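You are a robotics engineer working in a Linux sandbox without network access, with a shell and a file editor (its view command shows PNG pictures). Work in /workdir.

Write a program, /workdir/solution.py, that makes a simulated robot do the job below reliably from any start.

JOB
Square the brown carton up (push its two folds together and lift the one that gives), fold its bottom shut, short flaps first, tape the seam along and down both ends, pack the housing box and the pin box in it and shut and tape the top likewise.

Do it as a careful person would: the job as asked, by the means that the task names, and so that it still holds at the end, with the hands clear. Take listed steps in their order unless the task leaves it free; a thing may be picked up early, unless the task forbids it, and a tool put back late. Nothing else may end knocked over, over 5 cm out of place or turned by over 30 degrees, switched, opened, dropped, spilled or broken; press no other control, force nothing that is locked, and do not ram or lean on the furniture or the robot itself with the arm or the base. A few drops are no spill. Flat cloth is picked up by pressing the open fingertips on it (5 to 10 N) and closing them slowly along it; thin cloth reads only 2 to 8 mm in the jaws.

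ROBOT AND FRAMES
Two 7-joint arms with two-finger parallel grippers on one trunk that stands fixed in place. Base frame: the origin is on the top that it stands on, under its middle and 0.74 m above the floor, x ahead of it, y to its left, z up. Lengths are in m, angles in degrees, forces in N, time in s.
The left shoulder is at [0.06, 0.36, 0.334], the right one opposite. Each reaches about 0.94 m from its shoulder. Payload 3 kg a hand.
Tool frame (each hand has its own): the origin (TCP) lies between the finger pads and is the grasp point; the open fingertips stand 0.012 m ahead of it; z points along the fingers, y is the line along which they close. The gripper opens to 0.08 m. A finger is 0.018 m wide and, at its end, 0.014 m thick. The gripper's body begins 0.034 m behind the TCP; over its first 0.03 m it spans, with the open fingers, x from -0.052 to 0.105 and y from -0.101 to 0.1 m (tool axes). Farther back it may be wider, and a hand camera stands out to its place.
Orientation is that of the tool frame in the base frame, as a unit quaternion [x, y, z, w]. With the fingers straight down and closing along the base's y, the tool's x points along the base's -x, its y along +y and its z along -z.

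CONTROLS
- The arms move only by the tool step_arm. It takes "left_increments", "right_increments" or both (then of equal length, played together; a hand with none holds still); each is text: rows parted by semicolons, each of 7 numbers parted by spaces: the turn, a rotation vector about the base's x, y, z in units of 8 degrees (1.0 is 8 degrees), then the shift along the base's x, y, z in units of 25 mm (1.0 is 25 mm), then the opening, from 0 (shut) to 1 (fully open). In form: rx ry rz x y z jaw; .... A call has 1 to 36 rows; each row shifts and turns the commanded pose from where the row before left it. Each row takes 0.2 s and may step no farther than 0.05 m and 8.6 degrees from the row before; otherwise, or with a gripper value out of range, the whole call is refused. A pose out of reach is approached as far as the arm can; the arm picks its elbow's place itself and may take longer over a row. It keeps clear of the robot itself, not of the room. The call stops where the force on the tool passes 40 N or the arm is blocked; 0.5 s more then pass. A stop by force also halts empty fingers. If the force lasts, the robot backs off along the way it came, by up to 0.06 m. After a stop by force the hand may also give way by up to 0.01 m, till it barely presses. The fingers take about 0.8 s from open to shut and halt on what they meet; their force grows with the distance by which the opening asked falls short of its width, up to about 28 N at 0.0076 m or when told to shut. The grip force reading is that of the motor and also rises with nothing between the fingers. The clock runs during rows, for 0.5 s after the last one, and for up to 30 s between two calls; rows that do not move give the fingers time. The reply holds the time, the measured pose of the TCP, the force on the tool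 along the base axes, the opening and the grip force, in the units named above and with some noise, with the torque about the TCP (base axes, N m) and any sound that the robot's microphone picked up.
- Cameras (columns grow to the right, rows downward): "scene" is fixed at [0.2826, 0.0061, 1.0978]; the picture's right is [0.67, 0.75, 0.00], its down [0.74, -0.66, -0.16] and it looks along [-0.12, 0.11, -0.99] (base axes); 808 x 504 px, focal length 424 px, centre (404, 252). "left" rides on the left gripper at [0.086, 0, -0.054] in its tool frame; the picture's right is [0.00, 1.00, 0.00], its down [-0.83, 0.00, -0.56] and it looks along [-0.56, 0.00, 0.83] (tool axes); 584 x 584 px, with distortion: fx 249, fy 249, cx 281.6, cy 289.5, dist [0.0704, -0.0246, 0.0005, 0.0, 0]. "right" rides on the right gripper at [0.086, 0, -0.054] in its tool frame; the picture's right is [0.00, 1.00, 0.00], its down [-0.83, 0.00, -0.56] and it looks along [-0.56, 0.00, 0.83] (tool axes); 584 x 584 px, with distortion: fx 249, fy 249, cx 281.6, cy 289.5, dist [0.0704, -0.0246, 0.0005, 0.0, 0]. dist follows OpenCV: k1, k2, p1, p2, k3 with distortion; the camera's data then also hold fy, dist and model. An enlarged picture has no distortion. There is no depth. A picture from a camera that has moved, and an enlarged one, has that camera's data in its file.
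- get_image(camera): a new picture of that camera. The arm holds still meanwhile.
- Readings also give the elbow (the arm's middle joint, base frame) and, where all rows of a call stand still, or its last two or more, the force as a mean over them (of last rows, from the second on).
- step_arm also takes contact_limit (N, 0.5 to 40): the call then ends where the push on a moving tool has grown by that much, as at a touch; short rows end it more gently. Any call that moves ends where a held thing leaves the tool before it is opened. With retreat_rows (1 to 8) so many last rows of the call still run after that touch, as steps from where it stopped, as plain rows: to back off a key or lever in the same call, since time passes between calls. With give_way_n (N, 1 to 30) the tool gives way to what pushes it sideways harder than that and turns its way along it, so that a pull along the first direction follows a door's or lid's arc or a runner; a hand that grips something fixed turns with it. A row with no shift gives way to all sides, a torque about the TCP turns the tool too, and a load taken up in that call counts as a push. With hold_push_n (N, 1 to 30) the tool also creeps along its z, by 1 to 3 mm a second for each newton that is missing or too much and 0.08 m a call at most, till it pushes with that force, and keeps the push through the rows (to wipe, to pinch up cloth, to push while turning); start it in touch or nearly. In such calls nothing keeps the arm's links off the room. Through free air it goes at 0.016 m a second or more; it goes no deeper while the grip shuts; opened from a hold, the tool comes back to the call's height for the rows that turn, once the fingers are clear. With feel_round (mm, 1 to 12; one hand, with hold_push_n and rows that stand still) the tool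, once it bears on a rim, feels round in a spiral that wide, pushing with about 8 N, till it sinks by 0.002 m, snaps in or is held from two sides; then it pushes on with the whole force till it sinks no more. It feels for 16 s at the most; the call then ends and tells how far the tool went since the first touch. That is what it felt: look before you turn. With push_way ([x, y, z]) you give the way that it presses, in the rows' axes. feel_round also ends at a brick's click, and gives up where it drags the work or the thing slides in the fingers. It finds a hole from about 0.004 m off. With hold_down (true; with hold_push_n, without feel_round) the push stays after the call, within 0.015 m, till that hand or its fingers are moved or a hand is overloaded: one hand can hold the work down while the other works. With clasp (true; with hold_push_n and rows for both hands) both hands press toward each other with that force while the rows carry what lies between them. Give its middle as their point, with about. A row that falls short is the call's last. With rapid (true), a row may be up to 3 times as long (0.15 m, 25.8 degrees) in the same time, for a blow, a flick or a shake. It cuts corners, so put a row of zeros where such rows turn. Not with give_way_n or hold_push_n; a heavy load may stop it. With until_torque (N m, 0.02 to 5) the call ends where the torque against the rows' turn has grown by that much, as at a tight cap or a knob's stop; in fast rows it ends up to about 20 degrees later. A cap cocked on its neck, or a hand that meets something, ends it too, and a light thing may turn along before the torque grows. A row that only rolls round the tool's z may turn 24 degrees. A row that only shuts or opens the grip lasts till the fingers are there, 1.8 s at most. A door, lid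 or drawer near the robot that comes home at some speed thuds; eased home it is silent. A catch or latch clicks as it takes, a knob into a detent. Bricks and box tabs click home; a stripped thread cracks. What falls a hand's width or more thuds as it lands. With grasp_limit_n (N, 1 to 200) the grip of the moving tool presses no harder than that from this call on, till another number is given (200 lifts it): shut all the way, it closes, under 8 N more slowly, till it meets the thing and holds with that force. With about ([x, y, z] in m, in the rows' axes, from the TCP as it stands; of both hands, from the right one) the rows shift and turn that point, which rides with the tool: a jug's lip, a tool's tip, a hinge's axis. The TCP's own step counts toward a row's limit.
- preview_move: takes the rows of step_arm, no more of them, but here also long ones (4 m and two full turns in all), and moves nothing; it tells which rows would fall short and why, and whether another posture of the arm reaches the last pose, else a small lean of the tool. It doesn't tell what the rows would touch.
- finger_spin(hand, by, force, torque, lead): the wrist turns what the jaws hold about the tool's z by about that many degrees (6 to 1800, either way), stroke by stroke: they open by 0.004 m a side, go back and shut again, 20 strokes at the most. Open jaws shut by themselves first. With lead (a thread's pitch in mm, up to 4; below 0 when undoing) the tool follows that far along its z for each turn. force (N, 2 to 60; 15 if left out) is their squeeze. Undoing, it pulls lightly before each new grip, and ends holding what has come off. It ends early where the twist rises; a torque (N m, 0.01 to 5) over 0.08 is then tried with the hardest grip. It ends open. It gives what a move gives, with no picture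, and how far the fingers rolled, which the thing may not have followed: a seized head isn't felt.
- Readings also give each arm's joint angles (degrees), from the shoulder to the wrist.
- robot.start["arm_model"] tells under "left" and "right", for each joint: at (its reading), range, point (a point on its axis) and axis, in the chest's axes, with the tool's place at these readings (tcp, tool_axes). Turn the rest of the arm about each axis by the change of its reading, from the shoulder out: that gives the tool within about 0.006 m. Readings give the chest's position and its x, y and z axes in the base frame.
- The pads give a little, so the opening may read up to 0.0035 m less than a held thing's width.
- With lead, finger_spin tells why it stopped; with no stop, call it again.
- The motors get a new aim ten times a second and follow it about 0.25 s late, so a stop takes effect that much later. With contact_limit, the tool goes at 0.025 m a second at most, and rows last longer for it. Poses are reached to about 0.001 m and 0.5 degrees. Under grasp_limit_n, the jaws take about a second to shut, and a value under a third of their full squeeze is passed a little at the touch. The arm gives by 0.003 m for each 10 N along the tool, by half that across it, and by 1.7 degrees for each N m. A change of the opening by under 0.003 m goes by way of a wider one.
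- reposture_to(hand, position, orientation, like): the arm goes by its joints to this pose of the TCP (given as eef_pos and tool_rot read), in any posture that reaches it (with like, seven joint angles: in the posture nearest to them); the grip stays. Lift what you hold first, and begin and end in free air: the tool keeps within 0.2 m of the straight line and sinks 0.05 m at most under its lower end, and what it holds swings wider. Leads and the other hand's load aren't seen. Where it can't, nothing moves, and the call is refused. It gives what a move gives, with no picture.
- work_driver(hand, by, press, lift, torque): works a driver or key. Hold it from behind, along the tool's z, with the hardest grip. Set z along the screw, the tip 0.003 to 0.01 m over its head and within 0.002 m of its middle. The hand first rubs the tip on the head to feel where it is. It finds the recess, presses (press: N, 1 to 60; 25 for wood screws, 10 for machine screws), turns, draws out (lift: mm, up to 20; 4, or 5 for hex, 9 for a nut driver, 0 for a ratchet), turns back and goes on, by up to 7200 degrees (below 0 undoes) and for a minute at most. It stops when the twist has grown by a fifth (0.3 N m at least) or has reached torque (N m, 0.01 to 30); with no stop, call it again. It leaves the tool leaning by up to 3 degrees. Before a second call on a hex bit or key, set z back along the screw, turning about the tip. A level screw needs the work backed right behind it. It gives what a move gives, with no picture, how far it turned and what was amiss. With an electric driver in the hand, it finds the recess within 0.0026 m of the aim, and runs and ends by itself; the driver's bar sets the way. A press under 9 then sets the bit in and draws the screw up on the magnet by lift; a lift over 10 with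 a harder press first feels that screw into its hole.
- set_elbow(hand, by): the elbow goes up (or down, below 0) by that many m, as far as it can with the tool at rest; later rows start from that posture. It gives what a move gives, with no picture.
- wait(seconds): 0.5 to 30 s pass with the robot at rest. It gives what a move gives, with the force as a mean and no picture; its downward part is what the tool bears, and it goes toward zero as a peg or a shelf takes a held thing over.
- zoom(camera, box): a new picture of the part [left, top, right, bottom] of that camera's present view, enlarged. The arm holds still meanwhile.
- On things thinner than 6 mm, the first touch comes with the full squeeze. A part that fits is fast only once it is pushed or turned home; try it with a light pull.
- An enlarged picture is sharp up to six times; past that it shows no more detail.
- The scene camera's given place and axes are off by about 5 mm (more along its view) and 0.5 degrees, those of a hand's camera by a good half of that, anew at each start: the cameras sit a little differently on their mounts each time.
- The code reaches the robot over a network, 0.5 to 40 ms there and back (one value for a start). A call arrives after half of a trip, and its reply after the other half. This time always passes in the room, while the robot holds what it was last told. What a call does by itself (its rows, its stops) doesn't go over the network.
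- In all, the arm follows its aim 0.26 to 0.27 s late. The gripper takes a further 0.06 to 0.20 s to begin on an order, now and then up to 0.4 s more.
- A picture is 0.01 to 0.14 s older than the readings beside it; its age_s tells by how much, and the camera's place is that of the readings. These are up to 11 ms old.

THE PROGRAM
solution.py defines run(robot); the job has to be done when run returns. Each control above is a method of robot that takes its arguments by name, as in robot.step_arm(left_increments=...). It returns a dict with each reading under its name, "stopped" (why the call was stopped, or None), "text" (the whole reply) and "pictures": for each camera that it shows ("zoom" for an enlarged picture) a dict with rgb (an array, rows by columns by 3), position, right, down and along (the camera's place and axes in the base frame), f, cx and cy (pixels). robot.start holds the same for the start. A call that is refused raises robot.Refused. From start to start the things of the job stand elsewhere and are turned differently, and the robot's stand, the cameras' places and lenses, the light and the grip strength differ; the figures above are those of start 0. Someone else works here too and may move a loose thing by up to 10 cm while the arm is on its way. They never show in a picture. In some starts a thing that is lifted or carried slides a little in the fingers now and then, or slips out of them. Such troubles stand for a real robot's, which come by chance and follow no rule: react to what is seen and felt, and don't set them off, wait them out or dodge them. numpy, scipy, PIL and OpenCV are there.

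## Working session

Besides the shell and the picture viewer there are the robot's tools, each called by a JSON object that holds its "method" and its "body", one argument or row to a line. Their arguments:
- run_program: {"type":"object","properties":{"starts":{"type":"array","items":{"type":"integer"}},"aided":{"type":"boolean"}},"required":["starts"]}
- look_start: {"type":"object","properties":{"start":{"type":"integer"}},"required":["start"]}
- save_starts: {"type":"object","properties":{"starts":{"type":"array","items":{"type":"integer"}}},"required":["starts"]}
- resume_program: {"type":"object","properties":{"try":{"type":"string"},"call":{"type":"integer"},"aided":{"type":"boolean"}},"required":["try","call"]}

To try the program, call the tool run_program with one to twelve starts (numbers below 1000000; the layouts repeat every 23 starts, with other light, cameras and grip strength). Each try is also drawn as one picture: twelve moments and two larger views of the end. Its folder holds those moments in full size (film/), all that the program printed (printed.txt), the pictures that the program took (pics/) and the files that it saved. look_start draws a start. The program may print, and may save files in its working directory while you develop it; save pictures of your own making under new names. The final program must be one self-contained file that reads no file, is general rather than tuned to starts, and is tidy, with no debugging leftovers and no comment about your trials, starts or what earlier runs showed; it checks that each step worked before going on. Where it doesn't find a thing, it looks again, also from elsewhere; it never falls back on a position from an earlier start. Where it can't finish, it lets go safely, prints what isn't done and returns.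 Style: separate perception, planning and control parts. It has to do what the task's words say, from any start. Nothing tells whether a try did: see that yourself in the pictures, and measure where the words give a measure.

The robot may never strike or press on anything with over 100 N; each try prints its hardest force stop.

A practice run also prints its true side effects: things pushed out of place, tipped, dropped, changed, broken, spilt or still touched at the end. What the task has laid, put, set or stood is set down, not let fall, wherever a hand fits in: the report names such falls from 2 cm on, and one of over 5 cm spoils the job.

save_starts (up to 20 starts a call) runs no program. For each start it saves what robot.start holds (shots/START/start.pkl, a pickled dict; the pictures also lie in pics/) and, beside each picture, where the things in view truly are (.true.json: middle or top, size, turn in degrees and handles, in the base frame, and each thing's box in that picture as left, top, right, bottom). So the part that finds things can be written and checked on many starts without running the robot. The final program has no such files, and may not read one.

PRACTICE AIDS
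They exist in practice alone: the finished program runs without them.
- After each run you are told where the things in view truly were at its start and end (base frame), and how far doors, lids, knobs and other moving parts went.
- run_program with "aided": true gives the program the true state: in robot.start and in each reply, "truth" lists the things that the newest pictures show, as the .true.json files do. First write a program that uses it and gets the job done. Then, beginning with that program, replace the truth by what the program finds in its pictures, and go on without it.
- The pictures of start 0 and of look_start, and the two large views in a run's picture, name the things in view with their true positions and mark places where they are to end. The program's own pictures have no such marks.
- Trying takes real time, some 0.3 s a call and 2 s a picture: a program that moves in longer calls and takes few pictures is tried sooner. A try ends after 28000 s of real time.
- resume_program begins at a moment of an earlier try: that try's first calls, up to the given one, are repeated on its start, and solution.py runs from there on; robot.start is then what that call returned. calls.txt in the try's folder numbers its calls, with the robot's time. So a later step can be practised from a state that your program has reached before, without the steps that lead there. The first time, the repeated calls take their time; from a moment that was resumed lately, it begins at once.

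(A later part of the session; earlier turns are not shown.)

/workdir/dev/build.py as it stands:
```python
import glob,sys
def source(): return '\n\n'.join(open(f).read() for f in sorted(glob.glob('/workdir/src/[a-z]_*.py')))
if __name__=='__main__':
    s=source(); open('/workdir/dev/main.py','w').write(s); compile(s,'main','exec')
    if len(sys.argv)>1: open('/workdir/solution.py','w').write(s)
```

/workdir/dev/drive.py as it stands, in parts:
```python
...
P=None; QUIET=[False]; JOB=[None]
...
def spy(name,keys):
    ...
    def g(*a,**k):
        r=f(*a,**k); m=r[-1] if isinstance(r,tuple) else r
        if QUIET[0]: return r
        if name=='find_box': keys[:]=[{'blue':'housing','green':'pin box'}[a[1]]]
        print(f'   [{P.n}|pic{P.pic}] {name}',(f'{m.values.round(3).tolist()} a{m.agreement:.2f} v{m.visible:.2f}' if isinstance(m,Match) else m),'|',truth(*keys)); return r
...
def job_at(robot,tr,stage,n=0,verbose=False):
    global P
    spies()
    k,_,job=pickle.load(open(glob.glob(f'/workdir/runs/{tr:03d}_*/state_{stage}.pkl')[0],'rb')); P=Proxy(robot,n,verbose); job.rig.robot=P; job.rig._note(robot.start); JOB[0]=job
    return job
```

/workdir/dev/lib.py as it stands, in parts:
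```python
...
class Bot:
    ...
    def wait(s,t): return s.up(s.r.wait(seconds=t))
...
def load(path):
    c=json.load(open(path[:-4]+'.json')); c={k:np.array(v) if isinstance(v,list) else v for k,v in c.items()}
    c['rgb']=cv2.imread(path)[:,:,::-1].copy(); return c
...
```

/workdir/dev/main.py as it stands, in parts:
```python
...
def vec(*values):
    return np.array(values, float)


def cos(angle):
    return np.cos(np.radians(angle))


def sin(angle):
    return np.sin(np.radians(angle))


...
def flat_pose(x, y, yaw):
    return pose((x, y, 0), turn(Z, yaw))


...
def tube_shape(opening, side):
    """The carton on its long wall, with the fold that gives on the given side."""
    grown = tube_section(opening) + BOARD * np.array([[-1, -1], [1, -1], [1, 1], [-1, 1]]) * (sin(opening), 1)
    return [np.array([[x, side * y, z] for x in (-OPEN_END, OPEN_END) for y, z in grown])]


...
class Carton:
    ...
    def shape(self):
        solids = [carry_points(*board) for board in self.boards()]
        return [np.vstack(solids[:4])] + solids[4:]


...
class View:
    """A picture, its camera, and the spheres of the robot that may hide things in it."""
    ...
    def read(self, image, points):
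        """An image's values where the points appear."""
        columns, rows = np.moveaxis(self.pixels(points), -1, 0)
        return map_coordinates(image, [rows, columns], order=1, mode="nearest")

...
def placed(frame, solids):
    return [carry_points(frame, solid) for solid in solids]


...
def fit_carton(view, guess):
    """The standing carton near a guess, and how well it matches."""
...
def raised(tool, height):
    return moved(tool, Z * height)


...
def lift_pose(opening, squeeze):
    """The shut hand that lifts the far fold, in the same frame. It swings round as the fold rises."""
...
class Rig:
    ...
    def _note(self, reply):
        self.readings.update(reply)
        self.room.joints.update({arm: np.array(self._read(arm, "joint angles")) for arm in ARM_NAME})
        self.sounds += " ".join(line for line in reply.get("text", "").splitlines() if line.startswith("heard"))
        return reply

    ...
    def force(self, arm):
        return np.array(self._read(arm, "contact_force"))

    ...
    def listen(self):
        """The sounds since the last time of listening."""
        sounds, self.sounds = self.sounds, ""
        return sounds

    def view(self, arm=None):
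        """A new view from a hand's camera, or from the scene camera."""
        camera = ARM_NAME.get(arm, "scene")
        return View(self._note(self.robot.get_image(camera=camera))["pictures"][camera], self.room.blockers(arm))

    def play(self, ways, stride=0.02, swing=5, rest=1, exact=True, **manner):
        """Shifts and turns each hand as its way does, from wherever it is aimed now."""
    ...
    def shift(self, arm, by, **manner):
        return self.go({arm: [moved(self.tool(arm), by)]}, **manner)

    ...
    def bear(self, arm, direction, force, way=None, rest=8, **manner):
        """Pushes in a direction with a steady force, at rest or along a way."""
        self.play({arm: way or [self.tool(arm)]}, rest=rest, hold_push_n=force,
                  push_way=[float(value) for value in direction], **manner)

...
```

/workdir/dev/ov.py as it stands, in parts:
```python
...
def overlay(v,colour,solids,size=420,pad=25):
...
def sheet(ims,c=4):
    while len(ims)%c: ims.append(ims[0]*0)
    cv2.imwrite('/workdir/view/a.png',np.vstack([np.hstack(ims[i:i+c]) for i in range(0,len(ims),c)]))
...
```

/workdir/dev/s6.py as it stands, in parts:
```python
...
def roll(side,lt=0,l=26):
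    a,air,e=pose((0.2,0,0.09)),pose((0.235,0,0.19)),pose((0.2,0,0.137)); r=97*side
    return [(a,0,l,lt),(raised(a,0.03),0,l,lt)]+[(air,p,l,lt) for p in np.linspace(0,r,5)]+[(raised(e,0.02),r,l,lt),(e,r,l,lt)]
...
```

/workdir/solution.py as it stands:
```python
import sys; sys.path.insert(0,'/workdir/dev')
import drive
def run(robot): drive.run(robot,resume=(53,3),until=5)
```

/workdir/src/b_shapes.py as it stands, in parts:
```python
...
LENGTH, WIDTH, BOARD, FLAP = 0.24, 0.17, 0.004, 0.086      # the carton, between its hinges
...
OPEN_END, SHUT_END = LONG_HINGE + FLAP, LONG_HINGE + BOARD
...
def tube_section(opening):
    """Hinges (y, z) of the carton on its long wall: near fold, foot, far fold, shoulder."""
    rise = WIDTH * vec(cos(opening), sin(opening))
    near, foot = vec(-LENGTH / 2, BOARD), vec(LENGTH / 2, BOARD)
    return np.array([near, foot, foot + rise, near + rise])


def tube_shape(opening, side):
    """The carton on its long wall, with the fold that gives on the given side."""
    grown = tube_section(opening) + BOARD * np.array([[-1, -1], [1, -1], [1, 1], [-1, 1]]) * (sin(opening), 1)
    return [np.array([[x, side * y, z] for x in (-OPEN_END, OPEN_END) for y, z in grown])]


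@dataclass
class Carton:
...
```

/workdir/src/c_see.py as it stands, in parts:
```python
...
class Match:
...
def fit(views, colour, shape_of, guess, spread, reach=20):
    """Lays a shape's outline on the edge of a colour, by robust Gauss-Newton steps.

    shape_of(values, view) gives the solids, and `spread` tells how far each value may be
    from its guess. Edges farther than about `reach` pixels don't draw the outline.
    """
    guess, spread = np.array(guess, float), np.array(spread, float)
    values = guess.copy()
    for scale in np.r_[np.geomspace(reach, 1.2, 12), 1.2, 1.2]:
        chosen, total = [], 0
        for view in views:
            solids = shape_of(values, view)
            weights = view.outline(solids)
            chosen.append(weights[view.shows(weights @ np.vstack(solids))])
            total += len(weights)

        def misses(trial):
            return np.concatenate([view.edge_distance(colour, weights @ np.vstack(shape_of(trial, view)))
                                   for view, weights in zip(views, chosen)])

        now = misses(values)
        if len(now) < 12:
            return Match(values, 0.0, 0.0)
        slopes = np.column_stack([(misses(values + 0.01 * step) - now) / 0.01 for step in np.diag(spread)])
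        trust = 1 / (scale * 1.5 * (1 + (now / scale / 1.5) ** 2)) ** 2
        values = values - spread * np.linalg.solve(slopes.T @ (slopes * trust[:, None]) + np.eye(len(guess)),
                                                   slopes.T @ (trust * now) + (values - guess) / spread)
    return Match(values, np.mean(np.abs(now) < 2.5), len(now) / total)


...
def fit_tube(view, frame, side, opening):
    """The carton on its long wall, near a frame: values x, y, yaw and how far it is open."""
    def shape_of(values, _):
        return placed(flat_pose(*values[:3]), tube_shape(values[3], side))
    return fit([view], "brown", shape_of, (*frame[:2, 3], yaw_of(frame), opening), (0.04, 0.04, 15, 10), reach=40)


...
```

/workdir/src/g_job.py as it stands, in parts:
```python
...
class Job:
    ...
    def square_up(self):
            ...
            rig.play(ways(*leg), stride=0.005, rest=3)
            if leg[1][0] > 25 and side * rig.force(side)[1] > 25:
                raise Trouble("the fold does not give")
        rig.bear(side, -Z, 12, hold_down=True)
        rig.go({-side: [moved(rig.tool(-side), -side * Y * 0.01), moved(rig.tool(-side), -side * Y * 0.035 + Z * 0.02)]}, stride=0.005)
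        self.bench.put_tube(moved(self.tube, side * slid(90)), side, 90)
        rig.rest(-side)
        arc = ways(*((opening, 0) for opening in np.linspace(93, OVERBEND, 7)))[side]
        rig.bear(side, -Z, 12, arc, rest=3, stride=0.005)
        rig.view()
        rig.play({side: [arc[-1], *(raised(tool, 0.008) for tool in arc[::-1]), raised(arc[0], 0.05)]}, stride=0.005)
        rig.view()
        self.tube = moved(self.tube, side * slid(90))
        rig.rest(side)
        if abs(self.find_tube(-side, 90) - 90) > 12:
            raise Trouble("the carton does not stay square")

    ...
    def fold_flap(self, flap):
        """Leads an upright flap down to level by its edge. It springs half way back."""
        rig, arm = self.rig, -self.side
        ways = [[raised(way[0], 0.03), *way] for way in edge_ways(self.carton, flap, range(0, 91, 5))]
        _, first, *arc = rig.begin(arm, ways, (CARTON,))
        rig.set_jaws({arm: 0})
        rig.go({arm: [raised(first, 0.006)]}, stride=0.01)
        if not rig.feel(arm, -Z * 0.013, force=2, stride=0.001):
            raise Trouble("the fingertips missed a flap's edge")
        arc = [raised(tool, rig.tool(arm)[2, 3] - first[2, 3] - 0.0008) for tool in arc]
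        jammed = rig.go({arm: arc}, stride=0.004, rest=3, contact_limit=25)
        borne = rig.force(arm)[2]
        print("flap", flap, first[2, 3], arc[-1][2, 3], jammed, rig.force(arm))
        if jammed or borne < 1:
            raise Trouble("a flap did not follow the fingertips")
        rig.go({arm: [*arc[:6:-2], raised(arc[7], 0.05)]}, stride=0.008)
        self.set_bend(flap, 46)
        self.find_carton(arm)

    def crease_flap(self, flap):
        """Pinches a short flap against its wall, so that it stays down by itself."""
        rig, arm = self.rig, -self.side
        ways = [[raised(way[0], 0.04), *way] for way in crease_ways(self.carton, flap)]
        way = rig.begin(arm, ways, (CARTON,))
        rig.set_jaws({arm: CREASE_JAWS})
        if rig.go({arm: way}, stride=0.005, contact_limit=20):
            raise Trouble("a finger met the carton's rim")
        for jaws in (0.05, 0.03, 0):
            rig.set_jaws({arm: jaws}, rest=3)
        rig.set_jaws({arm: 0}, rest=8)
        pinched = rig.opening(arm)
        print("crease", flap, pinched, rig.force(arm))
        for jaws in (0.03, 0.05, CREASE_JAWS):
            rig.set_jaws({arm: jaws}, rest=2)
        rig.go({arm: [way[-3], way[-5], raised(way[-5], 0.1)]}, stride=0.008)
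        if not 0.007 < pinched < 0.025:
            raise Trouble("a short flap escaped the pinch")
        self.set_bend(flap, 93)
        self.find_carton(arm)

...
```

```bash
cd /workdir/runs; for r in 029 030 031 032 033 034 035 036 040 044; do echo "== $r" $(grep -o '[lrk][wW]:[0-9.]*\|wall[^;]*now[^}]*}' ${r}_*/printed.txt | tr -d '\n' | cut -c1-300); done; head -8 029_start0/printed.txt | cut -c1-250;  head -8 032_start0/printed.txt | cut -c1-250; cat 029_start0/solution.py | head -40
```

```text
== 029 wall': {'name': 'brown carton left wall', 'centre': [0.201, -0.115, 0.137], 'moves': 'turns', 'axis': [0.0, 0.0, 1.0], 'pivot': [0.118, -0.098, 0.137], 'now': 79.1, 'shut_open': [90.0, 0.0]}, 'front bottom flap': {'name': 'brown carton front bottom flap', 'centre': [0.286, -0.009, 0.23], 'handles':
== 030
== 031
== 032
== 033
== 034
== 035
== 036
== 040
== 044
pick left 0 1.44 [1.6 1.4 3.4 1.4] [-22, -28, 85, 119, 31, 67, 49] [-20, -27, 92, 141, 39, 46, 42]
[3] at l F[-1.  -0.6  0. ] e[-0.  0.  0.] q[-23, -28, 89, 126, 33, 60, 47] r F[ 0.4  0.8 -0.2] e[0. 0. 0.] q[-19, -25, -1, 125, 0, 70, -20] 
     :90.0[0.286, -0.009, 0.137] backF:-0.4[0.115, 0.022, 0.23] frontF:-0.0[0.286, -0.009, 0.23] leftF:1.0[0.201, -0.114, 0.226] leftW:79.1[0.201, -0.115, 0.137] rightF:-0.0[0.2, 0.128, 0.226] rightW:79.1[0.2, 0.128, 0.137]
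{'': {'name': 'brown carton', 'centre': [0.286, -0.009, 0.137], 'size': [0.24, 0.101, 0.004], 'yaw': 90.0, 'tilt': 90, 'foot_top_z': [0.086, 0.187]}, 'inside': {'name': 'brown carton inside', 'top': [0.199, -0.009, 0.181], 'size': [0.228, 0.158], 'ya
20 [-0.2 -0.2 -0.1]
     :92.0[0.285, 0.016, 0.137] backF:-0.4[0.112, 0.036, 0.23] frontF:-0.0[0.285, 0.016, 0.23] leftF:1.8[0.202, -0.094, 0.226] leftW:81.4[0.202, -0.096, 0.137] rightF:-0.0[0.196, 0.148, 0.226] rightW:81.4[0.196, 0.148, 0.137]
40 [-0.1 -0.3 -0.3]
     :93.0[0.284, 0.041, 0.137] backF:-0.4[0.11, 0.055, 0.23] frontF:-0.0[0.284, 0.041, 0.23] leftF:2.9[0.203, -0.072, 0.226] leftW:82.3[0.203, -0.074, 0.137] rightF:-0.0[0.191, 0.17, 0.226] rightW:82.3[0.191, 0.17, 0.137]
pick left 0 0.86 [0.9 0.9 2.9 1.4] [36, -28, 39, 145, 20, 59, -119] [30, -10, 49, 156, 14, 31, -113]
[3] 90 l F[-0.2  0.4  1.4] e[-0.  0.  1.] q[38, -19, 41, 156, 19, 40, -118] r F[0.  0.  0.6] e[0. 0. 0.] q[-19, -25, -1, 125, 0, 70, -20] 
     :90.0[0.266, 0.091, 0.136] backF:-1.4[0.092, 0.093, 0.23] frontF:1.2[0.266, 0.091, 0.23] leftF:87.5[0.18, 0.013, 0.185] leftW:89.2[0.18, -0.03, 0.136] rightF:58.1[0.179, 0.177, 0.206]
[5] 135 l F[-1.2  0.8  3.9] e[ 0. -0.  1.] q[33, -9, 45, 156, 12, 32, -112] r F[-0.6 -0.9 -0.3] e[-0. -0.  0.] q[-19, -25, -1, 125, 0, 70, -20] 
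     :90.0[0.266, 0.09, 0.136] backF:-1.4[0.092, 0.092, 0.23] frontF:1.2[0.266, 0.09, 0.23] leftF:133.9[0.18, 0.0, 0.153] leftW:88.9[0.18, -0.031, 0.136] rightF:58.1[0.179, 0.176, 0.206]
[7]  l p [ 0.1532 -0.0291  0.1622] F [-0.6  1.1  3.6] T [0.11, 0.02, -0.02] o 0.0449 0.6 q [34, -9, 45, 156, 13, 32, -113]  
     :90.0[0.266, 0.077, 0.136] backF:-1.4[0.091, 0.08, 0.23] frontF:1.2[0.265, 0.077, 0.23] leftF:134.3[0.18, -0.012, 0.153] leftW:88.8[0.18, -0.043, 0.136] rightF:58.1[0.178, 0.164, 0.206]
[9]  l p [ 0.1539 -0.0299  0.1627] F [-0.6 -1.4  2.1] T [0.0, 0.02, -0.01] o 0.031 3.1 q [34, -9, 45, 155, 13, 32, -113]  
import sys; sys.path.insert(0,'/workdir/dev')
from cl import *
def tt(b,h):
    T=carton(b,h); print('    ',' '.join(f"{k}:{t.get('now',t.get('yaw'))}{t.get('centre',t.get('top'))}" for k,t in sorted(T.items()) if 'top' not in k and 'back w' not in k and 'inside' not in k).replace(' bottom flap','F').replace(' wall','W'))
    return T
def run(robot):
    b=Bot(robot); d=Duo(b); b.jaw['left']=0; b.jaw['right']=0; HS=('left','right')
    box=[(A(0.2,0,0.135),np.eye(3),A(0.1,0.135,0.135))]
    u=rot(Z,12.6)@Y; Hh=A(0.201,-0.118,0.1875)
    R=frame(-Z,rot(Z,0)@-X); off=X*0.026
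    rr=lambda a:np.interp(a,[0,60,90,130],[0.072,0.055,0.045,0.04])
    P=lambda a:on_flap(Hh+off,u,a,rr(a),R)
    way=[(P(0)[0]-u*0.015+Z*0.05,R),(P(0)[0]-u*0.015,R)]+[P(a) for a in range(0,131,10)]
    pick(d,'left',[way],box); h='left'
    d.go(left=way[:3],v=0.01); d.brief('at'); print(tt(b,h))
    a0=0
    for a in (20,40,60,90):
        d.go(left=[P(x) for x in range(a0+10,a+1,10)],v=0.004,settle=5); print(a,b.F(h)); tt(b,h); a0=a
    d.go(left=[P(x) for x in range(80,19,-10)],v=0.004,settle=5); print('back',b.F(h)); tt(b,h)
    d.go(left=[P(x) for x in range(30,111,10)],v=0.004,settle=5); print(110,b.F(h)); tt(b,h)
    d.go(left=[P(x) for x in range(100,39,-10)],v=0.004,settle=5); print('back',b.F(h)); tt(b,h)
    d.go(left=[P(x) for x in range(50,131,10)],v=0.004,settle=5); print(130,b.F(h)); tt(b,h)
    d.rel(h,Z*0.09,v=0.008); tt(b,h); b.wait(10); tt(b,h)
```

```bash
cd /workdir; cat > solution.py <<'E'
import sys; sys.path.insert(0,'/workdir/dev')
import drive
from main import *
def run(robot):
    job=drive.job_at(robot,53,3,117,True); rig=job.rig; side=job.side
    rig.jaws={-side:0.06,side:0}
    arc=[job.tube@lift_pose(o,0) for o in np.linspace(93,136,7)]
    rig.bear(side,-Z,12,rest=36)
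    rig.view()
    rig.play({side:[arc[-1],raised(arc[-1],0.008)]},stride=0.004)
    for a,b in zip(arc[::-1],arc[-2::-1]):
        rig.play({side:[a,b]},stride=0.004); rig.view()
    rig.shift(side,Z*0.012,stride=0.002); rig.view()
    rig.shift(side,Z*0.03,stride=0.004); rig.view()
    rig._note(drive.P.wait(seconds=10)); rig.view()
E
```

```text
(no output)
```

{"method": "resume_program", "body": {
  "try": "066_start0",
  "call": 117,
  "aided": true
}}

```text
start 0: the program ran to its end; ended at 268 s after 21 calls; force stops 0; side effects: none; picture: runs/067_start0/film.png
truly, at the start (base frame, m): housing box middle [0.196, -0.172, 0.015], turned -57.0 degrees; brown carton inside top [0.16, 0.165, 0.089], turned 90.0 degrees; pin box middle [0.043, -0.122, 0.02], turned -80.0 degrees; brown carton back bottom flap middle [0.209, 0.335, 0.012], turned to 0.0 degrees (shut 90.0, open 0.0)
truly, at the end (base frame, m): housing box middle [0.25, -0.267, 0.015], turned -179.0 degrees; pin box middle [0.266, -0.359, 0.02], turned -180.0 degrees; brown carton back bottom flap middle [0.291, -0.007, 0.174], turned to 1.4 degrees (shut 90.0, open 0.0); brown carton back wall middle [0.197, -0.006, 0.175], turned to 87.0 degrees (shut 90.0, open 0.0); brown carton right top flap middle [0.109, 0.122, 0.089], turned to -0.0 degrees (shut 90.0, open 0.0); brown carton back top flap middle [0.103, -0.004, 0.175], turned to 0.0 degrees (shut 90.0, open 0.0); brown carton left bottom flap middle [0.285, -0.124, 0.089], turned to 0.3 degrees (shut 90.0, open 0.0); brown carton left wall middle [0.196, -0.123, 0.089], turned to 93.0 degrees (shut 90.0, open 0.0); brown carton left top flap middle [0.106, -0.122, 0.089], turned to 0.0 degrees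 (shut 90.0, open 0.0)
truly, parts that move: brown carton back bottom flap turns from 90 (shut) to 0 (open) degrees: 0 at the start, 0 to 1.4 on the way, 1.4 at the end; brown carton back wall turns from 90 (shut) to 0 (open) degrees: 178 at the start, 45 to 178 on the way, 87 at the end; brown carton front bottom flap turns from 90 (shut) to 0 (open) degrees: 0 at the start, 0 to 0.2 on the way, 0.1 at the end; brown carton left bottom flap turns from 90 (shut) to 0 (open) degrees: 0.3 at the start, 0.3 to 0.3 on the way, 0.3 at the end; brown carton left wall turns from 90 (shut) to 0 (open) degrees: 2 at the start, 2 to 135 on the way, 93 at the end; brown carton back top flap turns from 90 (shut) to 0 (open) degrees: 0 at the start, 0 to 0 on the way, 0 at the end; brown carton front top flap turns from 90 (shut) to 0 (open) degrees: 0 at the start, 0 to 0.7 on the way, 0.7 at the end; brown carton left top flap turns from 90 (shut) to 0 (open) degrees: 0 at the start, 0 to 0 on the way, 0 at the end
   [118] l p[0.2625, 0.0316, 0.1171] F[0.0, 3.1, 11.4] o0.0001 q[-45, -38, 110, 136, 25, 67, -42] {'hold_push_n': 12}
   [119|pic1] scene fB:0 fT:1 inside:[0.242, 0.005, 0.088],90.0 kB:1 kT:0 kW:45 lB:0 lT:0 lW:135 rB:2 rT:-0 rW:135
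   [120] l p[0.2622, 0.0328, 0.1218] F[0.1, 0.7, 0.8] o0.0001 q[-44, -37, 109, 136, 24, 67, -41] 
   [121] l p[0.2622, 0.0475, 0.1368] F[0.2, 0.1, 0.9] o0.0001 q[-40, -35, 104, 139, 22, 68, -41] 
   [122|pic2] scene fB:0 fT:1 inside:[0.242, 0.003, 0.089],89.0 kB:1 kT:0 kW:55 lB:0 lT:0 lW:125 rB:2 rT:-0 rW:125
   [123] l p[0.2646, 0.0661, 0.1482] F[0.0, 0.2, 1.2] o0.0001 q[-36, -33, 98, 142, 20, 67, -42] 
   [124|pic3] scene fB:0 fT:1 inside:[0.242, 0.003, 0.089],89.0 kB:1 kT:0 kW:63 lB:0 lT:0 lW:117 rB:2 rT:-0 rW:117
   [125] l p[0.2647, 0.0837, 0.1592] F[0.6, -0.2, -0.5] o0.0001 q[-31, -32, 92, 144, 18, 68, -42] 
   [126|pic4] scene fB:0 fT:1 inside:[0.242, 0.003, 0.089],89.0 kB:1 kT:0 kW:70 lB:0 lT:0 lW:110 rB:2 rT:-0 rW:110
   [127] l p[0.266, 0.1034, 0.1663] F[-1.0, -0.1, 0.6] o0.0001 q[-26, -33, 87, 148, 18, 67, -44] 
   [128|pic5] scene fB:0 fT:1 inside:[0.242, 0.003, 0.089],89.0 kB:1 kT:0 kW:78 lB:0 lT:0 lW:102 rT:-0
   [129] l p[0.2672, 0.1236, 0.1722] F[0.1, 0.8, 0.4] o0.0001 q[-22, -34, 82, 150, 18, 67, -46] 
   [130|pic6] scene fB:0 fT:1 inside:[0.242, 0.003, 0.089],89.0 kB:1 kT:0 kW:86 lB:0 lT:0 lW:94 rT:-0
   [131] l p[0.2691, 0.1446, 0.1739] F[-0.5, 0.4, -0.3] o0.0001 q[-20, -35, 78, 153, 18, 66, -48] 
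   [132|pic7] scene fB:0 fT:1 inside:[0.242, 0.003, 0.089],89.0 kB:1 kT:0 kW:87 lB:0 lT:0 lW:93 rT:-0
   [133] l p[0.2683, 0.1451, 0.1852] F[-0.1, 1.3, -0.4] o0.0001 q[-18, -36, 76, 153, 17, 68, -48] 
   [134|pic8] scene fB:0 fT:1 inside:[0.242, 0.003, 0.089],89.0 kB:1 kT:0 kW:87 lB:0 lT:0 lW:93 rT:-0
   [135] l p[0.2688, 0.1451, 0.2157] F[-0.3, 0.2, 0.3] o0.0001 q[-13, -39, 70, 152, 16, 74, -50] 
   [136|pic9] scene fB:0 fT:1 inside:[0.242, 0.003, 0.089],89.0 kB:1 kT:0 kW:87 lB:0 lT:0 lW:93 rT:-0
   [138|pic10] scene fB:0 fT:1 inside:[0.242, 0.003, 0.089],89.0 kB:1 kT:0 kW:87 lB:0 lT:0 lW:93 rT:-0
```

```bash
cd /workdir
sed -i 's/rig.bear(side, -Z, 12, arc, rest=3, stride=0.005)/rig.bear(side, -Z, 12, arc, rest=45, stride=0.005)/; s/raised(arc\[0\], 0.05)\]}, stride=0.005)/raised(arc[0], 0.05)]}, stride=0.004)/' src/g_job.py; cat dev/ov.py; ls runs/066_start0/pics; cat runs/066_start0/pics/*right.json | head -c 900
```

```text
from sc import *
import pickle
def overlay(v,colour,solids,size=420,pad=25):
    im=v.rgb[:,:,::-1].copy(); W=v.outline(solids); pts=W@np.vstack(solids); px=v.pixels(pts); ok=v.shows(pts)
    lo=np.maximum(px.min(0)-pad,0).astype(int); hi=np.minimum(px.max(0)+pad,im.shape[1::-1]).astype(int); k=size/max(hi-lo)
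    g=np.percentile(im,98); im=np.clip(im*(235/max(g,120)),0,255).astype(np.uint8)
    c=cv2.resize(im[lo[1]:hi[1],lo[0]:hi[0]],None,fx=k,fy=k,interpolation=cv2.INTER_CUBIC)
    m=cv2.resize(v.mask(colour)[lo[1]:hi[1],lo[0]:hi[0]],c.shape[1::-1],interpolation=cv2.INTER_NEAREST)
    cv2.drawContours(c,cv2.findContours(m,cv2.RETR_LIST,cv2.CHAIN_APPROX_NONE)[0],-1,(0,255,255),1)
    for p,o in zip(px,ok): cv2.circle(c,tuple(((p-lo+0.5)*k).astype(int).tolist()),2,(255,0,255) if o else (255,255,0),-1)
    out=np.zeros((size+2,size+2,3),np.uint8); out[:c.shape[0],:c.shape[1]]=c[:size+2,:size+2]; return out
def sheet(ims,c=4):
    while len(ims)%c: ims.append(ims[0]*0)
    cv2.imwrite('/workdir/view/a.png',np.vstack([np.hstack(ims[i:i+c]) for i in range(0,len(ims),c)]))
def V(s,i,run=46): return pickle.load(open(f'../runs/{run:03d}_start{s}/state_1.pkl','rb'))[2].views[i]
110_right.json
110_right.png
150_scene.json
150_scene.png
153_scene.json
153_scene.png
158_right.json
158_right.png
{"position": [0.3359, 0.0449, 0.4151], "right": [-0.0002, -1.0, -0.0017], "down": [-0.828, -0.0008, 0.5608], "along": [-0.5608, 0.0015, -0.828], "f": 249.0, "cx": 281.6, "cy": 289.5, "fy": 249.0, "dist": [0.0704, -0.0246, 0.0005, 0.0, 0], "model": "radial", "age_s": 0.049}{"position": [0.4553, 0.0235, 0.446], "right": [-0.0002, -1.0, 0.0014], "down": [-0.8304, 0.001, 0.5571], "along": [-0.5571, -0.0011, -0.8304], "f": 249.0, "cx": 281.6, "cy": 289.5, "fy": 249.0, "dist": [0.0704, -0.0246, 0.0005, 0.0, 0], "model": "radial", "age_s": 0.03}
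```

```bash
cd /workdir; python3 - <<'E'
p='dev/drive.py'; s=open(p).read()
s=s.replace("        if QUIET[0]: return r\n","""        if name in('fit_tube','fit_carton'):
            v=a[0]; pickle.dump((name,(v.rgb,v.frame,v.focal,v.centre,v.lens,v.blockers),a[1:],P.truth),open(f'fit_{P.n:04d}.pkl','wb'))
        if QUIET[0]: return r
""")
open(p,'w').write(s)
E
cat >> dev/ov.py <<'E'
def loadfit(f):
    name,(rgb,fr_,focal,c,lens,bl),args,truth=pickle.load(open(f,'rb'))
    v=View(dict(rgb=rgb,position=fr_[:3,3],right=fr_[:3,0],down=fr_[:3,1],along=fr_[:3,2],f=focal[0],fy=focal[1],cx=c[0],cy=c[1],dist=lens),bl)
    return name,v,args,truth
def pic(f,bl=np.array([[0,0,-9,0.01]])):
    d=json.load(open(f.replace('.png','.json'))); d['rgb']=cv2.imread(f)[:,:,::-1]; return View(d,bl)
E
python3 dev/build.py; cd dev; python3 - <<'E'
from ov import *
v=pic('../runs/066_start0/pics/158_right.png')
sheet([overlay(v,'brown',placed(flat_pose(0.197,0.003,-1),tube_shape(79,1)),600),overlay(v,'brown',placed(flat_pose(0.194, -0.008, -1.179),tube_shape(72.5,1)),600)],2)
E
```

```text
(no output)
```

View /workdir/view/a.png

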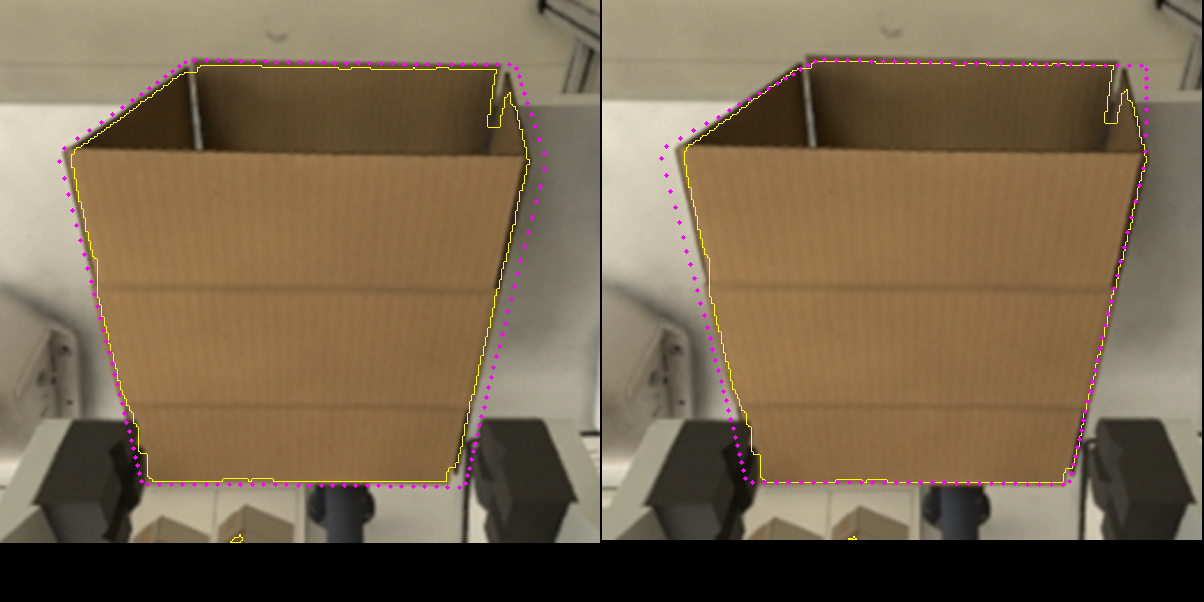

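```bash
cd /workdir; python3 - <<'E'
p='src/b_shapes.py'; s=open(p).read()
old=s[s.index("    grown = tube_section"):s.index("@dataclass")]
new='''    hinges, slant = tube_section(opening), vec(sin(opening), -cos(opening))
    outward = BOARD * np.array([(0, -1), slant, (0, 1), -slant])
    corners = np.vstack([hinges + outward, np.roll(hinges, -1, 0) + outward])
    return [np.array([[x, side * y, z] for x in (-OPEN_END, OPEN_END) for y, z in corners])]


'''
s=s.replace(old,new); open(p,'w').write(s)
p='src/c_see.py'; s=open(p).read()
s=s.replace('''        slopes = np.column_stack([(misses(values + 0.01 * step) - now) / 0.01 for step in np.diag(spread)])
''','''        slopes = np.column_stack([(misses(values + 0.01 * step) - now) / 0.01 for step in np.diag(spread)])
        now = now - np.clip(np.median(now), 0, 2)        # blur makes a colour's patch a little small
''')
open(p,'w').write(s)
E
python3 dev/build.py; cd dev; python3 - <<'E'
from ov import *
v=pic('../runs/066_start0/pics/158_right.png')
for g in ((0.198,0.02,0,90),(0.23,-0.03,8,90),(0.18,0.05,-8,90)):
    m=fit_tube(v,flat_pose(*g[:3]),1,g[3]); print(m)
sheet([overlay(v,'brown',placed(flat_pose(*m.values[:3]),tube_shape(m.values[3],1)),500)],1)
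E
cat > ../solution.py <<'E'
import sys; sys.path.insert(0,'/workdir/dev')
import drive
def run(robot): drive.run(robot,resume=(53,3),until=7)
E
```

```text
Match(values=array([ 0.1966,  0.003 , -0.534 , 77.5282]), agreement=np.float64(0.8978102189781022), visible=1.0)
Match(values=array([ 0.1966,  0.0028, -0.5323, 77.4645]), agreement=np.float64(0.8978102189781022), visible=1.0)
Match(values=array([ 0.1966,  0.0031, -0.5399, 77.5595]), agreement=np.float64(0.9051094890510949), visible=1.0)
```

{"method": "resume_program", "body": {
  "try": "053_start0",
  "call": 84,
  "aided": true
}}

```text
start 0: the program ran to its end; ended at 325 s after 73 calls; force stops 0; side effects: dp carton right bottom is still touched; picture: runs/068_start0/film.png
truly, at the start (base frame, m): housing box middle [0.196, -0.172, 0.015], turned -57.0 degrees; brown carton inside top [0.16, 0.165, 0.089], turned 90.0 degrees; pin box middle [0.043, -0.122, 0.02], turned -80.0 degrees; brown carton back bottom flap middle [0.209, 0.335, 0.012], turned to 0.0 degrees (shut 90.0, open 0.0)
truly, at the end (base frame, m): brown carton middle [0.289, -0.002, 0.137], turned 90.0 degrees; housing box middle [0.25, -0.267, 0.015], turned -179.0 degrees; brown carton inside top [0.202, -0.002, 0.181], turned 90.0 degrees; pin box middle [0.266, -0.359, 0.02], turned -180.0 degrees; brown carton right bottom flap middle [0.201, 0.079, 0.184], turned to 88.8 degrees (shut 90.0, open 0.0); brown carton back bottom flap middle [0.115, 0.001, 0.23], turned to 0.0 degrees (shut 90.0, open 0.0); brown carton back wall middle [0.115, 0.001, 0.137], turned to 91.4 degrees (shut 90.0, open 0.0); brown carton right wall middle [0.201, 0.122, 0.137], turned to 88.6 degrees (shut 90.0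, open 0.0); brown carton front bottom flap middle [0.289, -0.002, 0.23], turned to 0.0 degrees (shut 90.0, open 0.0); brown carton left bottom flap middle [0.202, -0.122, 0.226], turned to 0.2 degrees (shut 90.0, open 0.0); brown carton back top flap middle [0.116, 0.001, 0.043], turned to 0.6 degrees (shut 90.0, open 0.0); brown carton left wall middle [0.202, -0.122, 0.137], turned to 88.6 degrees (shut 90.0, open 0.0); brown carton front top flap middle [0.288, -0.002, 0.043], turned to 0.9 degrees (shut 90.0, open 0.0); brown carton left top flap middle [0.202, -0.122, 0.047], turned to 0.0 degrees (shut 90.0, open 0.0)
truly, parts that move: brown carton back bottom flap turns from 90 (shut) to 0 (open) degrees: 0 at the start, 0 to 0 on the way, 0 at the end; brown carton back wall turns from 90 (shut) to 0 (open) degrees: 178 at the start, 45 to 178 on the way, 91.4 at the end; brown carton front bottom flap turns from 90 (shut) to 0 (open) degrees: 0 at the start, 0 to 0.2 on the way, 0 at the end; brown carton left bottom flap turns from 90 (shut) to 0 (open) degrees: 0.3 at the start, 0.2 to 0.3 on the way, 0.2 at the end; brown carton left wall turns from 90 (shut) to 0 (open) degrees: 2 at the start, 2 to 135 on the way, 88.6 at the end; brown carton back top flap turns from 90 (shut) to 0 (open) degrees: 0 at the start, 0 to 0.6 on the way, 0.6 at the end; brown carton front top flap turns from 90 (shut) to 0 (open) degrees: 0 at the start, 0 to 1.6 on the way, 0.9 at the end; brown carton left top flap turns from 90 (shut) to 0 (open) degrees: 0 at the start, 0 to 0 on the way, 0 at the end
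== 3 square the carton up call 84 t 164
   [121|pic1] scene fB:0 fT:1 inside:[0.241, 0.007, 0.089],90.0 kB:0 kT:0 kW:45 lB:0 lT:0 lW:135 rB:2 rT:-0 rW:135
   [124|pic2] scene fB:0 fT:1 inside:[0.242, 0.003, 0.089],89.0 kB:0 kT:0 kW:86 lB:0 lT:0 lW:94 rT:-0
   [129|pic3] fit_tube [0.197, 0.016, -1.375, 96.579] a0.75 v0.88 | fB:0 kB:0 kT:0 kW:86 lB:0 lT:0 rB:2 rT:-0 rW:94
== 4 stand it bottom up call 129 t 264
   [130] plan left 0.36 [7, 23, -4, 162, 67, 86, -4]
   [130] plan right 0.38 [45, 27, -31, 163, 82, 99, -8]
   [151|pic4] fit_carton [0.204, 0.002, 0.2, -1.336, 1.419, 0.63, 0.416, 0.324] a0.94 v1.00 | :[0.289, -0.002, 0.137],90.0 fB:0 fT:2 inside:[0.202, -0.003, 0.181],90.0 kB:0 kT:0 kW:91 lB:0 lT:0 lW:89 rB:1 rT:-0 rW:89
== 5 fold the bottom's short flaps call 151 t 309
flap +y 0.2815 0.19840000000000005 False [-0.9  0.2  0.2]
FAILED   File "/workdir/dev/drive.py", line 69, in run
    print(f'== {i} {steps[i][0]} call {P.n} t {P.t:.0f}'); QUIET[0]=i==0; steps[i][1]() if once else job.attempt(steps[i][1])
                                                                          ~~~~~~~~~~~^^
  File "/workdir/dev/main.py", line 1507, in fold_short_flaps
    self.fold_flap(flap)
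    ~~~~~~~~~~~~~~^^^^^^
  File "/workdir/dev/main.py", line 1478, in fold_flap
    raise Trouble("a flap did not follow the fingertips")
main.Trouble: a flap did not follow the fingertips
```

```bash
cd /workdir; python3 - <<'E'
p='src/g_job.py'; s=open(p).read()
s=s.replace("        borne = rig.force(arm)[2]\n","").replace("if jammed or borne < 1:","if jammed:").replace("        rig.view()\n","")
open(p,'w').write(s)
E
python3 dev/build.py; cat > solution.py <<'E'
import sys; sys.path.insert(0,'/workdir/dev')
import drive
def run(robot): drive.run(robot,resume=(68,5),until=8)
E
cd dev; python3 - <<'E'
from ov import *
n,v,a,t=loadfit('../runs/068_start0/fit_0129.pkl'); m=fit_tube(v,*a); print(m)
n,w,b,t=loadfit('../runs/068_start0/fit_0151.pkl'); c,k=fit_carton(w,*b)
sheet([overlay(v,'brown',placed(flat_pose(*m.values[:3]),tube_shape(m.values[3],1)),450),overlay(v,'brown',placed(flat_pose(0.197,0.003,-1),tube_shape(94,1)),450),overlay(w,'brown',c.shape(),450)],3)
E
```

```text
Match(values=array([ 0.1971,  0.016 , -1.375 , 96.5785]), agreement=np.float64(0.7520661157024794), visible=0.8768115942028986)
```

View /workdir/view/a.png

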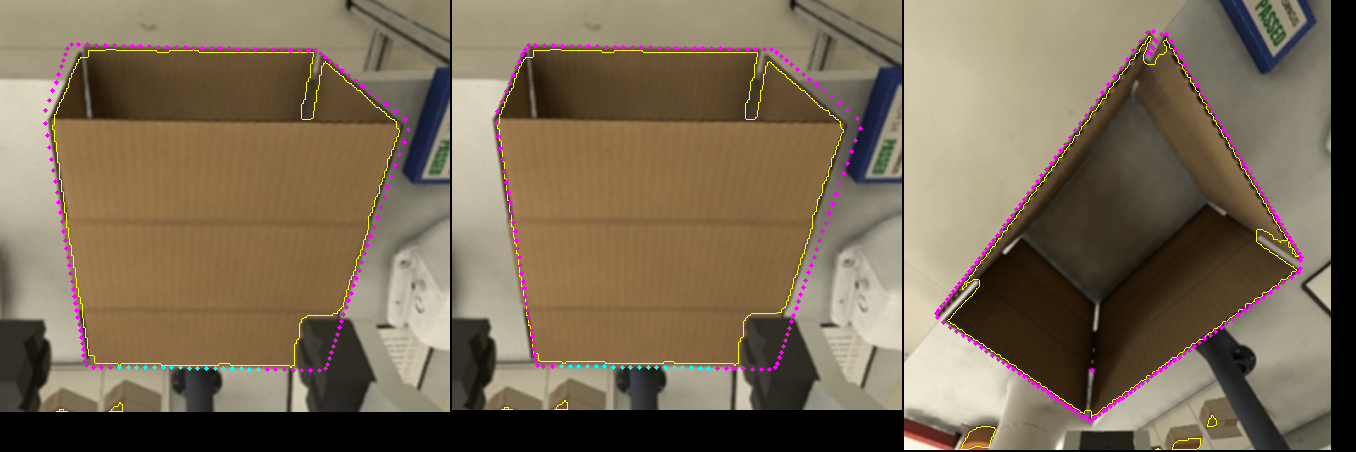

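{"method": "resume_program", "body": {
  "try": "068_start0",
  "call": 151,
  "aided": true
}}

```text
start 0: the program ran to its end; ended at 511 s after 91 calls; force stops 0; side effects: none; picture: runs/069_start0/film.png
truly, at the start (base frame, m): housing box middle [0.196, -0.172, 0.015], turned -57.0 degrees; brown carton inside top [0.16, 0.165, 0.089], turned 90.0 degrees; pin box middle [0.043, -0.122, 0.02], turned -80.0 degrees; brown carton back bottom flap middle [0.209, 0.335, 0.012], turned to 0.0 degrees (shut 90.0, open 0.0)
truly, at the end (base frame, m): brown carton middle [0.275, 0.02, 0.137], turned 89.0 degrees; housing box middle [0.25, -0.267, 0.015], turned -179.0 degrees; brown carton inside top [0.189, 0.022, 0.181], turned 89.0 degrees; pin box middle [0.266, -0.359, 0.02], turned -180.0 degrees; brown carton front bottom flap middle [0.244, 0.021, 0.217], turned to 46.4 degrees (shut 90.0, open 0.0); brown carton back bottom flap middle [0.133, 0.028, 0.217], turned to 46.7 degrees (shut 90.0, open 0.0); brown carton left bottom flap middle [0.188, -0.056, 0.173], turned to 103.6 degrees (shut 90.0, open 0.0); brown carton right bottom flap middle [0.189, 0.104, 0.173], turned to 103.5 degrees (shut 90.0, open 0.0); brown carton back wall middle [0.102, 0.029, 0.137], turned to 91.8 degrees (shut 90.0, open 0.0); brown carton left wall middle [0.186, -0.097, 0.137], turned to 88.2 degrees (shut 90.0, open 0.0)
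truly, parts that move: brown carton back bottom flap turns from 90 (shut) to 0 (open) degrees: 0 at the start, 0 to 88.2 on the way, 46.7 at the end; brown carton back wall turns from 90 (shut) to 0 (open) degrees: 178 at the start, 45 to 178 on the way, 91.8 at the end; brown carton front bottom flap turns from 90 (shut) to 0 (open) degrees: 0 at the start, 0 to 87.7 on the way, 46.4 at the end; brown carton left bottom flap turns from 90 (shut) to 0 (open) degrees: 0.3 at the start, 0.2 to 172 on the way, 103.6 at the end; brown carton left wall turns from 90 (shut) to 0 (open) degrees: 2 at the start, 2 to 135 on the way, 88.2 at the end; brown carton back top flap turns from 90 (shut) to 0 (open) degrees: 0 at the start, 0 to 2.2 on the way, 1.6 at the end; brown carton front top flap turns from 90 (shut) to 0 (open) degrees: 0 at the start, 0 to 3.3 on the way, 0.5 at the end; brown carton left top flap turns from 90 (shut) to 0 (open) degrees: 0 at the start, 0 to 0 on the way, 0 at the end
== 5 fold the bottom's short flaps call 151 t 309
flap +y 0.2815 0.19850000000000004 False [-0.5  0.2  1.3]
   [160|pic1] fit_carton [0.201, 0.007, -0.181, -2.107, 45.454, 1.119, -0.327, 1.087] a0.98 v1.00 | :[0.289, 0.001, 0.137],90.0 fB:0 fT:1 inside:[0.202, 0.001, 0.181],90.0 kB:0 kT:1 kW:92 lB:0 lT:0 lW:88 rB:47
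   [160] plan right 0.36 [51, -3, 26, 129, 2, 54, -102]
crease +y 0.0075 [-0.8 -0.6  3.4]
   [174|pic2] fit_carton [0.201, 0.022, -1.367, -2.446, 92.764, 0.618, -0.627, 1.074] a0.98 v1.00 | :[0.288, 0.012, 0.137],89.0 fB:0 fT:1 inside:[0.201, 0.014, 0.181],89.0 kB:0 kT:0 kW:92 lB:0 lT:0 lW:88 rB:117 rW:88
flap -y 0.2815 0.1986 False [-0.1 -1.1  1.7]
   [185|pic3] fit_carton [0.202, 0.013, -2.157, -2.357, 92.561, 44.557, 0.215, -0.349] a0.99 v1.00 | :[0.288, 0.01, 0.137],88.0 fB:-0 fT:1 inside:[0.201, 0.013, 0.181],88.0 kB:0 kT:1 kW:92 lB:47 lT:0 rB:104 rW:88
   [185] plan right 0.39 [1, -71, 50, 162, 47, 82, 20]
crease -y 0.0072 [-0.8  0.1  1. ]
   [199|pic4] fit_carton [0.203, 0.001, -3.993, -1.455, 92.386, 92.807, 0.488, -0.607] a0.99 v1.00 | :[0.289, -0.003, 0.137],86.0 fB:-0 fT:1 inside:[0.203, 0.003, 0.181],86.0 kB:0 kT:1 kW:92 lB:104 lT:0 lW:88 rB:104 rW:88
== 6 fold the bottom's long flaps call 199 t 422
flap +x 0.2849999999999999 0.20240000000000008 False [-1.3  0.1  3. ]
   [211|pic5] fit_carton [0.211, 0.009, -2.855, -2.047, 92.25, 92.685, 48.329, 0.847] a0.96 v1.00 | :[0.298, -0.001, 0.137],87.0 fB:46 fT:2 inside:[0.211, 0.003, 0.181],87.0 kB:0 kT:0 kW:92 lB:104 lT:0 lW:88 rB:104 rW:88
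flap -x 0.285 0.20260000000000003 False [-0.6  1.   3.1]
   [223|pic6] fit_carton [0.207, -0.0, -2.77, -2.096, 92.187, 92.623, 47.501, 48.033] a0.99 v1.00 | :[0.293, -0.003, 0.137],87.0 fB:46 fT:1 inside:[0.207, 0.001, 0.181],87.0 kB:47 kT:2 kW:92 lB:104 lT:0 lW:88 rB:104 rW:88
== 7 bring it to the tape call 223 t 477
   [233|pic7] fit_carton [0.195, 0.025, -1.447, -1.347, 92.173, 92.623, 46.493, 46.464] a0.99 v1.00 | :[0.278, 0.022, 0.137],89.0 fB:46 fT:1 inside:[0.192, 0.024, 0.181],89.0 kB:47 kT:2 kW:91 lB:104 lT:0 lW:89 rB:104
   [242|pic8] fit_carton [0.193, 0.024, -1.344, -1.879, 92.162, 92.623, 46.697, 46.153] a0.95 v1.00 | :[0.275, 0.02, 0.137],89.0 fB:46 fT:0 inside:[0.189, 0.022, 0.181],89.0 kB:47 kT:2 kW:92 lB:104 lT:0 lW:88 rB:104
== reached 8 call 242 t 511
```

```bash
cd /workdir
python3 - <<'E'
p='src/b_shapes.py'; s=open(p).read()
s=s.replace("hinges, slant = tube_section(opening), vec(sin(opening), -cos(opening))","hinges, slant = tube_section(opening), vec(sin(opening), -cos(opening)) / 4")
open(p,'w').write(s)
p='src/g_job.py'; s=open(p).read()
s=s.replace("if not 0.007 < pinched","if not 0.0055 < pinched")
for k in ('up','lock','along','down','cut'):
    s=s.replace(f'print("{k}", rig.listen())',f'print("{k}", rig.listen(), rig.force(arm)); rig.view()')
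open(p,'w').write(s)
E
python3 dev/build.py; cat > solution.py <<'E'
import sys; sys.path.insert(0,'/workdir/dev')
import drive
def run(robot): drive.run(robot,resume=(69,8),until=10,verbose=True)
E
```

```text
(no output)
```

{"method": "resume_program", "body": {
  "try": "069_start0",
  "call": 242,
  "aided": true
}}

```text
start 0: the program ran to its end; ended at 709 s after 90 calls; force stops 0; side effects: none; picture: runs/070_start0/film.png
truly, at the start (base frame, m): housing box middle [0.196, -0.172, 0.015], turned -57.0 degrees; brown carton inside top [0.16, 0.165, 0.089], turned 90.0 degrees; pin box middle [0.043, -0.122, 0.02], turned -80.0 degrees; brown carton back bottom flap middle [0.209, 0.335, 0.012], turned to 0.0 degrees (shut 90.0, open 0.0)
truly, at the end (base frame, m): brown carton middle [0.277, 0.028, 0.137], turned 91.0 degrees; housing box middle [0.25, -0.267, 0.015], turned -179.0 degrees; brown carton inside top [0.191, 0.026, 0.181], turned 91.0 degrees; pin box middle [0.266, -0.359, 0.02], turned -180.0 degrees
truly, parts that move: brown carton back bottom flap turns from 90 (shut) to 0 (open) degrees: 0 at the start, 0 to 90.7 on the way, 90.7 at the end; brown carton front bottom flap turns from 90 (shut) to 0 (open) degrees: 0 at the start, 0 to 90.7 on the way, 90.7 at the end; brown carton left bottom flap turns from 90 (shut) to 0 (open) degrees: 0.2 at the start, 0.2 to 172 on the way, 103.5 at the end; brown carton right bottom flap turns from 90 (shut) to 0 (open) degrees: 1.4 at the start, 1.3 to 172 on the way, 103.4 at the end; brown carton back wall turns from 90 (shut) to 0 (open) degrees: 91.4 at the start, 91.2 to 92.5 on the way, 91.6 at the end; brown carton left wall turns from 90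 (shut) to 0 (open) degrees: 88.6 at the start, 87.5 to 88.8 on the way, 88.4 at the end; brown carton right wall turns from 90 (shut) to 0 (open) degrees: 88.6 at the start, 87.5 to 88.8 on the way, 88.4 at the end; brown carton front top flap turns from 90 (shut) to 0 (open) degrees: 1.6 at the start, 0.1 to 3.3 on the way, 0.3 at the end
 r p[0.1397, 0.11, 0.2354] F[-0.5, 0.7, -0.3] o0.0 q[-10, 19, 100, 137, -53, 61, -55] 
   [298] r p[0.1398, 0.1105, 0.2126] F[0.2, 0.8, -0.2] o0.0 q[-4, 17, 92, 138, -53, 57, -54] {'contact_limit': 30}
   [299] r p[0.1385, 0.1108, 0.2027] F[0.9, -7.3, 19.3] o0.0 q[0, 17, 88, 138, -53, 56, -54] {'hold_push_n': 20, 'hold_down': True}
   [300] l p[0.1887, -0.1944, 0.3504] F[-0.6, -1.7, 4.5] o0.0219 q[38, 35, 25, 89, 52, 112, 101] {'hold_push_n': 10}
   [301] l p[0.1883, -0.2202, 0.3433] F[-0.1, -2.2, -1.3] o0.0219 q[40, 40, 25, 82, 51, 112, 104] {'hold_push_n': 10}
   [302] l p[0.1887, -0.2365, 0.328] F[-0.3, 0.0, -3.4] o0.0219 q[42, 44, 25, 78, 51, 112, 107] 
   [303] l p[0.1888, -0.2291, 0.3275] F[0.5, -1.3, -4.2] o0.0219 q[41, 43, 25, 80, 51, 112, 106] {'hold_push_n': 6}
   [304] l p[0.1879, -0.2241, 0.271] F[0.9, -3.8, -3.5] o0.0218 q[42, 46, 24, 82, 48, 109, 100] {'hold_push_n': 6}
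down  [ 0.9 -3.8 -3.5]
   [305|pic5] scene :[0.275, 0.028, 0.137],91.0 fB:91 fT:0 inside:[0.189, 0.027, 0.181],91.0 kB:91 kW:92 lB:104 lW:88 rB:103 rT:-0 rW:88
   [306] l p[0.1895, -0.1898, 0.298] F[-0.5, -4.7, -1.7] o0.0221 q[37, 37, 25, 92, 49, 107, 84] {'hold_push_n': 6} heard: snap
cut heard: snap [-0.5 -4.7 -1.7]
   [307|pic6] scene :[0.276, 0.028, 0.137],91.0 fB:91 fT:0 inside:[0.189, 0.027, 0.181],91.0 kB:91 kW:92 lB:104 lW:88 rB:103 rT:-0 rW:88
   [308] l p[0.1894, -0.2102, 0.3063] F[-0.6, 0.6, -4.6] o0.0221 q[38, 40, 26, 87, 49, 108, 87] 
   [309] r p[0.1383, 0.1105, 0.2276] F[-0.1, -0.9, 0.3] o0.0 q[-9, 18, 98, 138, -53, 59, -55] 
== 9 put the tape gun back call 316 t 680
   [318] REFUSED reposture_to it found no way there; nothing moved left [-52, 16, 16, 94, 116, 18, 2] [-101, 4, 14, 98, 148, -28, -41] jm:5.000 dex:0.012 base:0.277@0/10 s6-8 self:0.291@9/10 s14-4 other:0.473@0/10 s0-0
   [319] l p[0.3801, 1.0012, 0.486] F[0.0, 0.4, -3.5] o0.022 q[-58, 10, 0, 97, 125, 1, -9] 
   [323] l p[0.1295, 0.6128, 0.045] F[0.1, 0.0, -5.1] o0.022 q[-70, 22, 10, 147, 148, -20, -19] 
   [324] l p[0.1297, 0.6129, 0.0319] F[-0.1, 0.2, -3.4] o0.022 q[-66, 24, 7, 146, 146, -18, -16] {'contact_limit': 3} stopped in row 9 (left hand): the force on the tool changed by as much as was asked; the commanded pose now lies on the row's line, as far along as the tool got
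   [325] l p[0.1295, 0.6129, 0.032] F[-0.2, -1.0, 0.1] o0.0599 q[-67, 24, 8, 147, 146, -18, -17] 
   [326] l p[0.1306, 0.6129, 0.0831] F[0.0, 0.2, 0.3] o0.0599 q[-77, 16, 16, 148, 153, -25, -26] 
== reached 10 call 329 t 709
```

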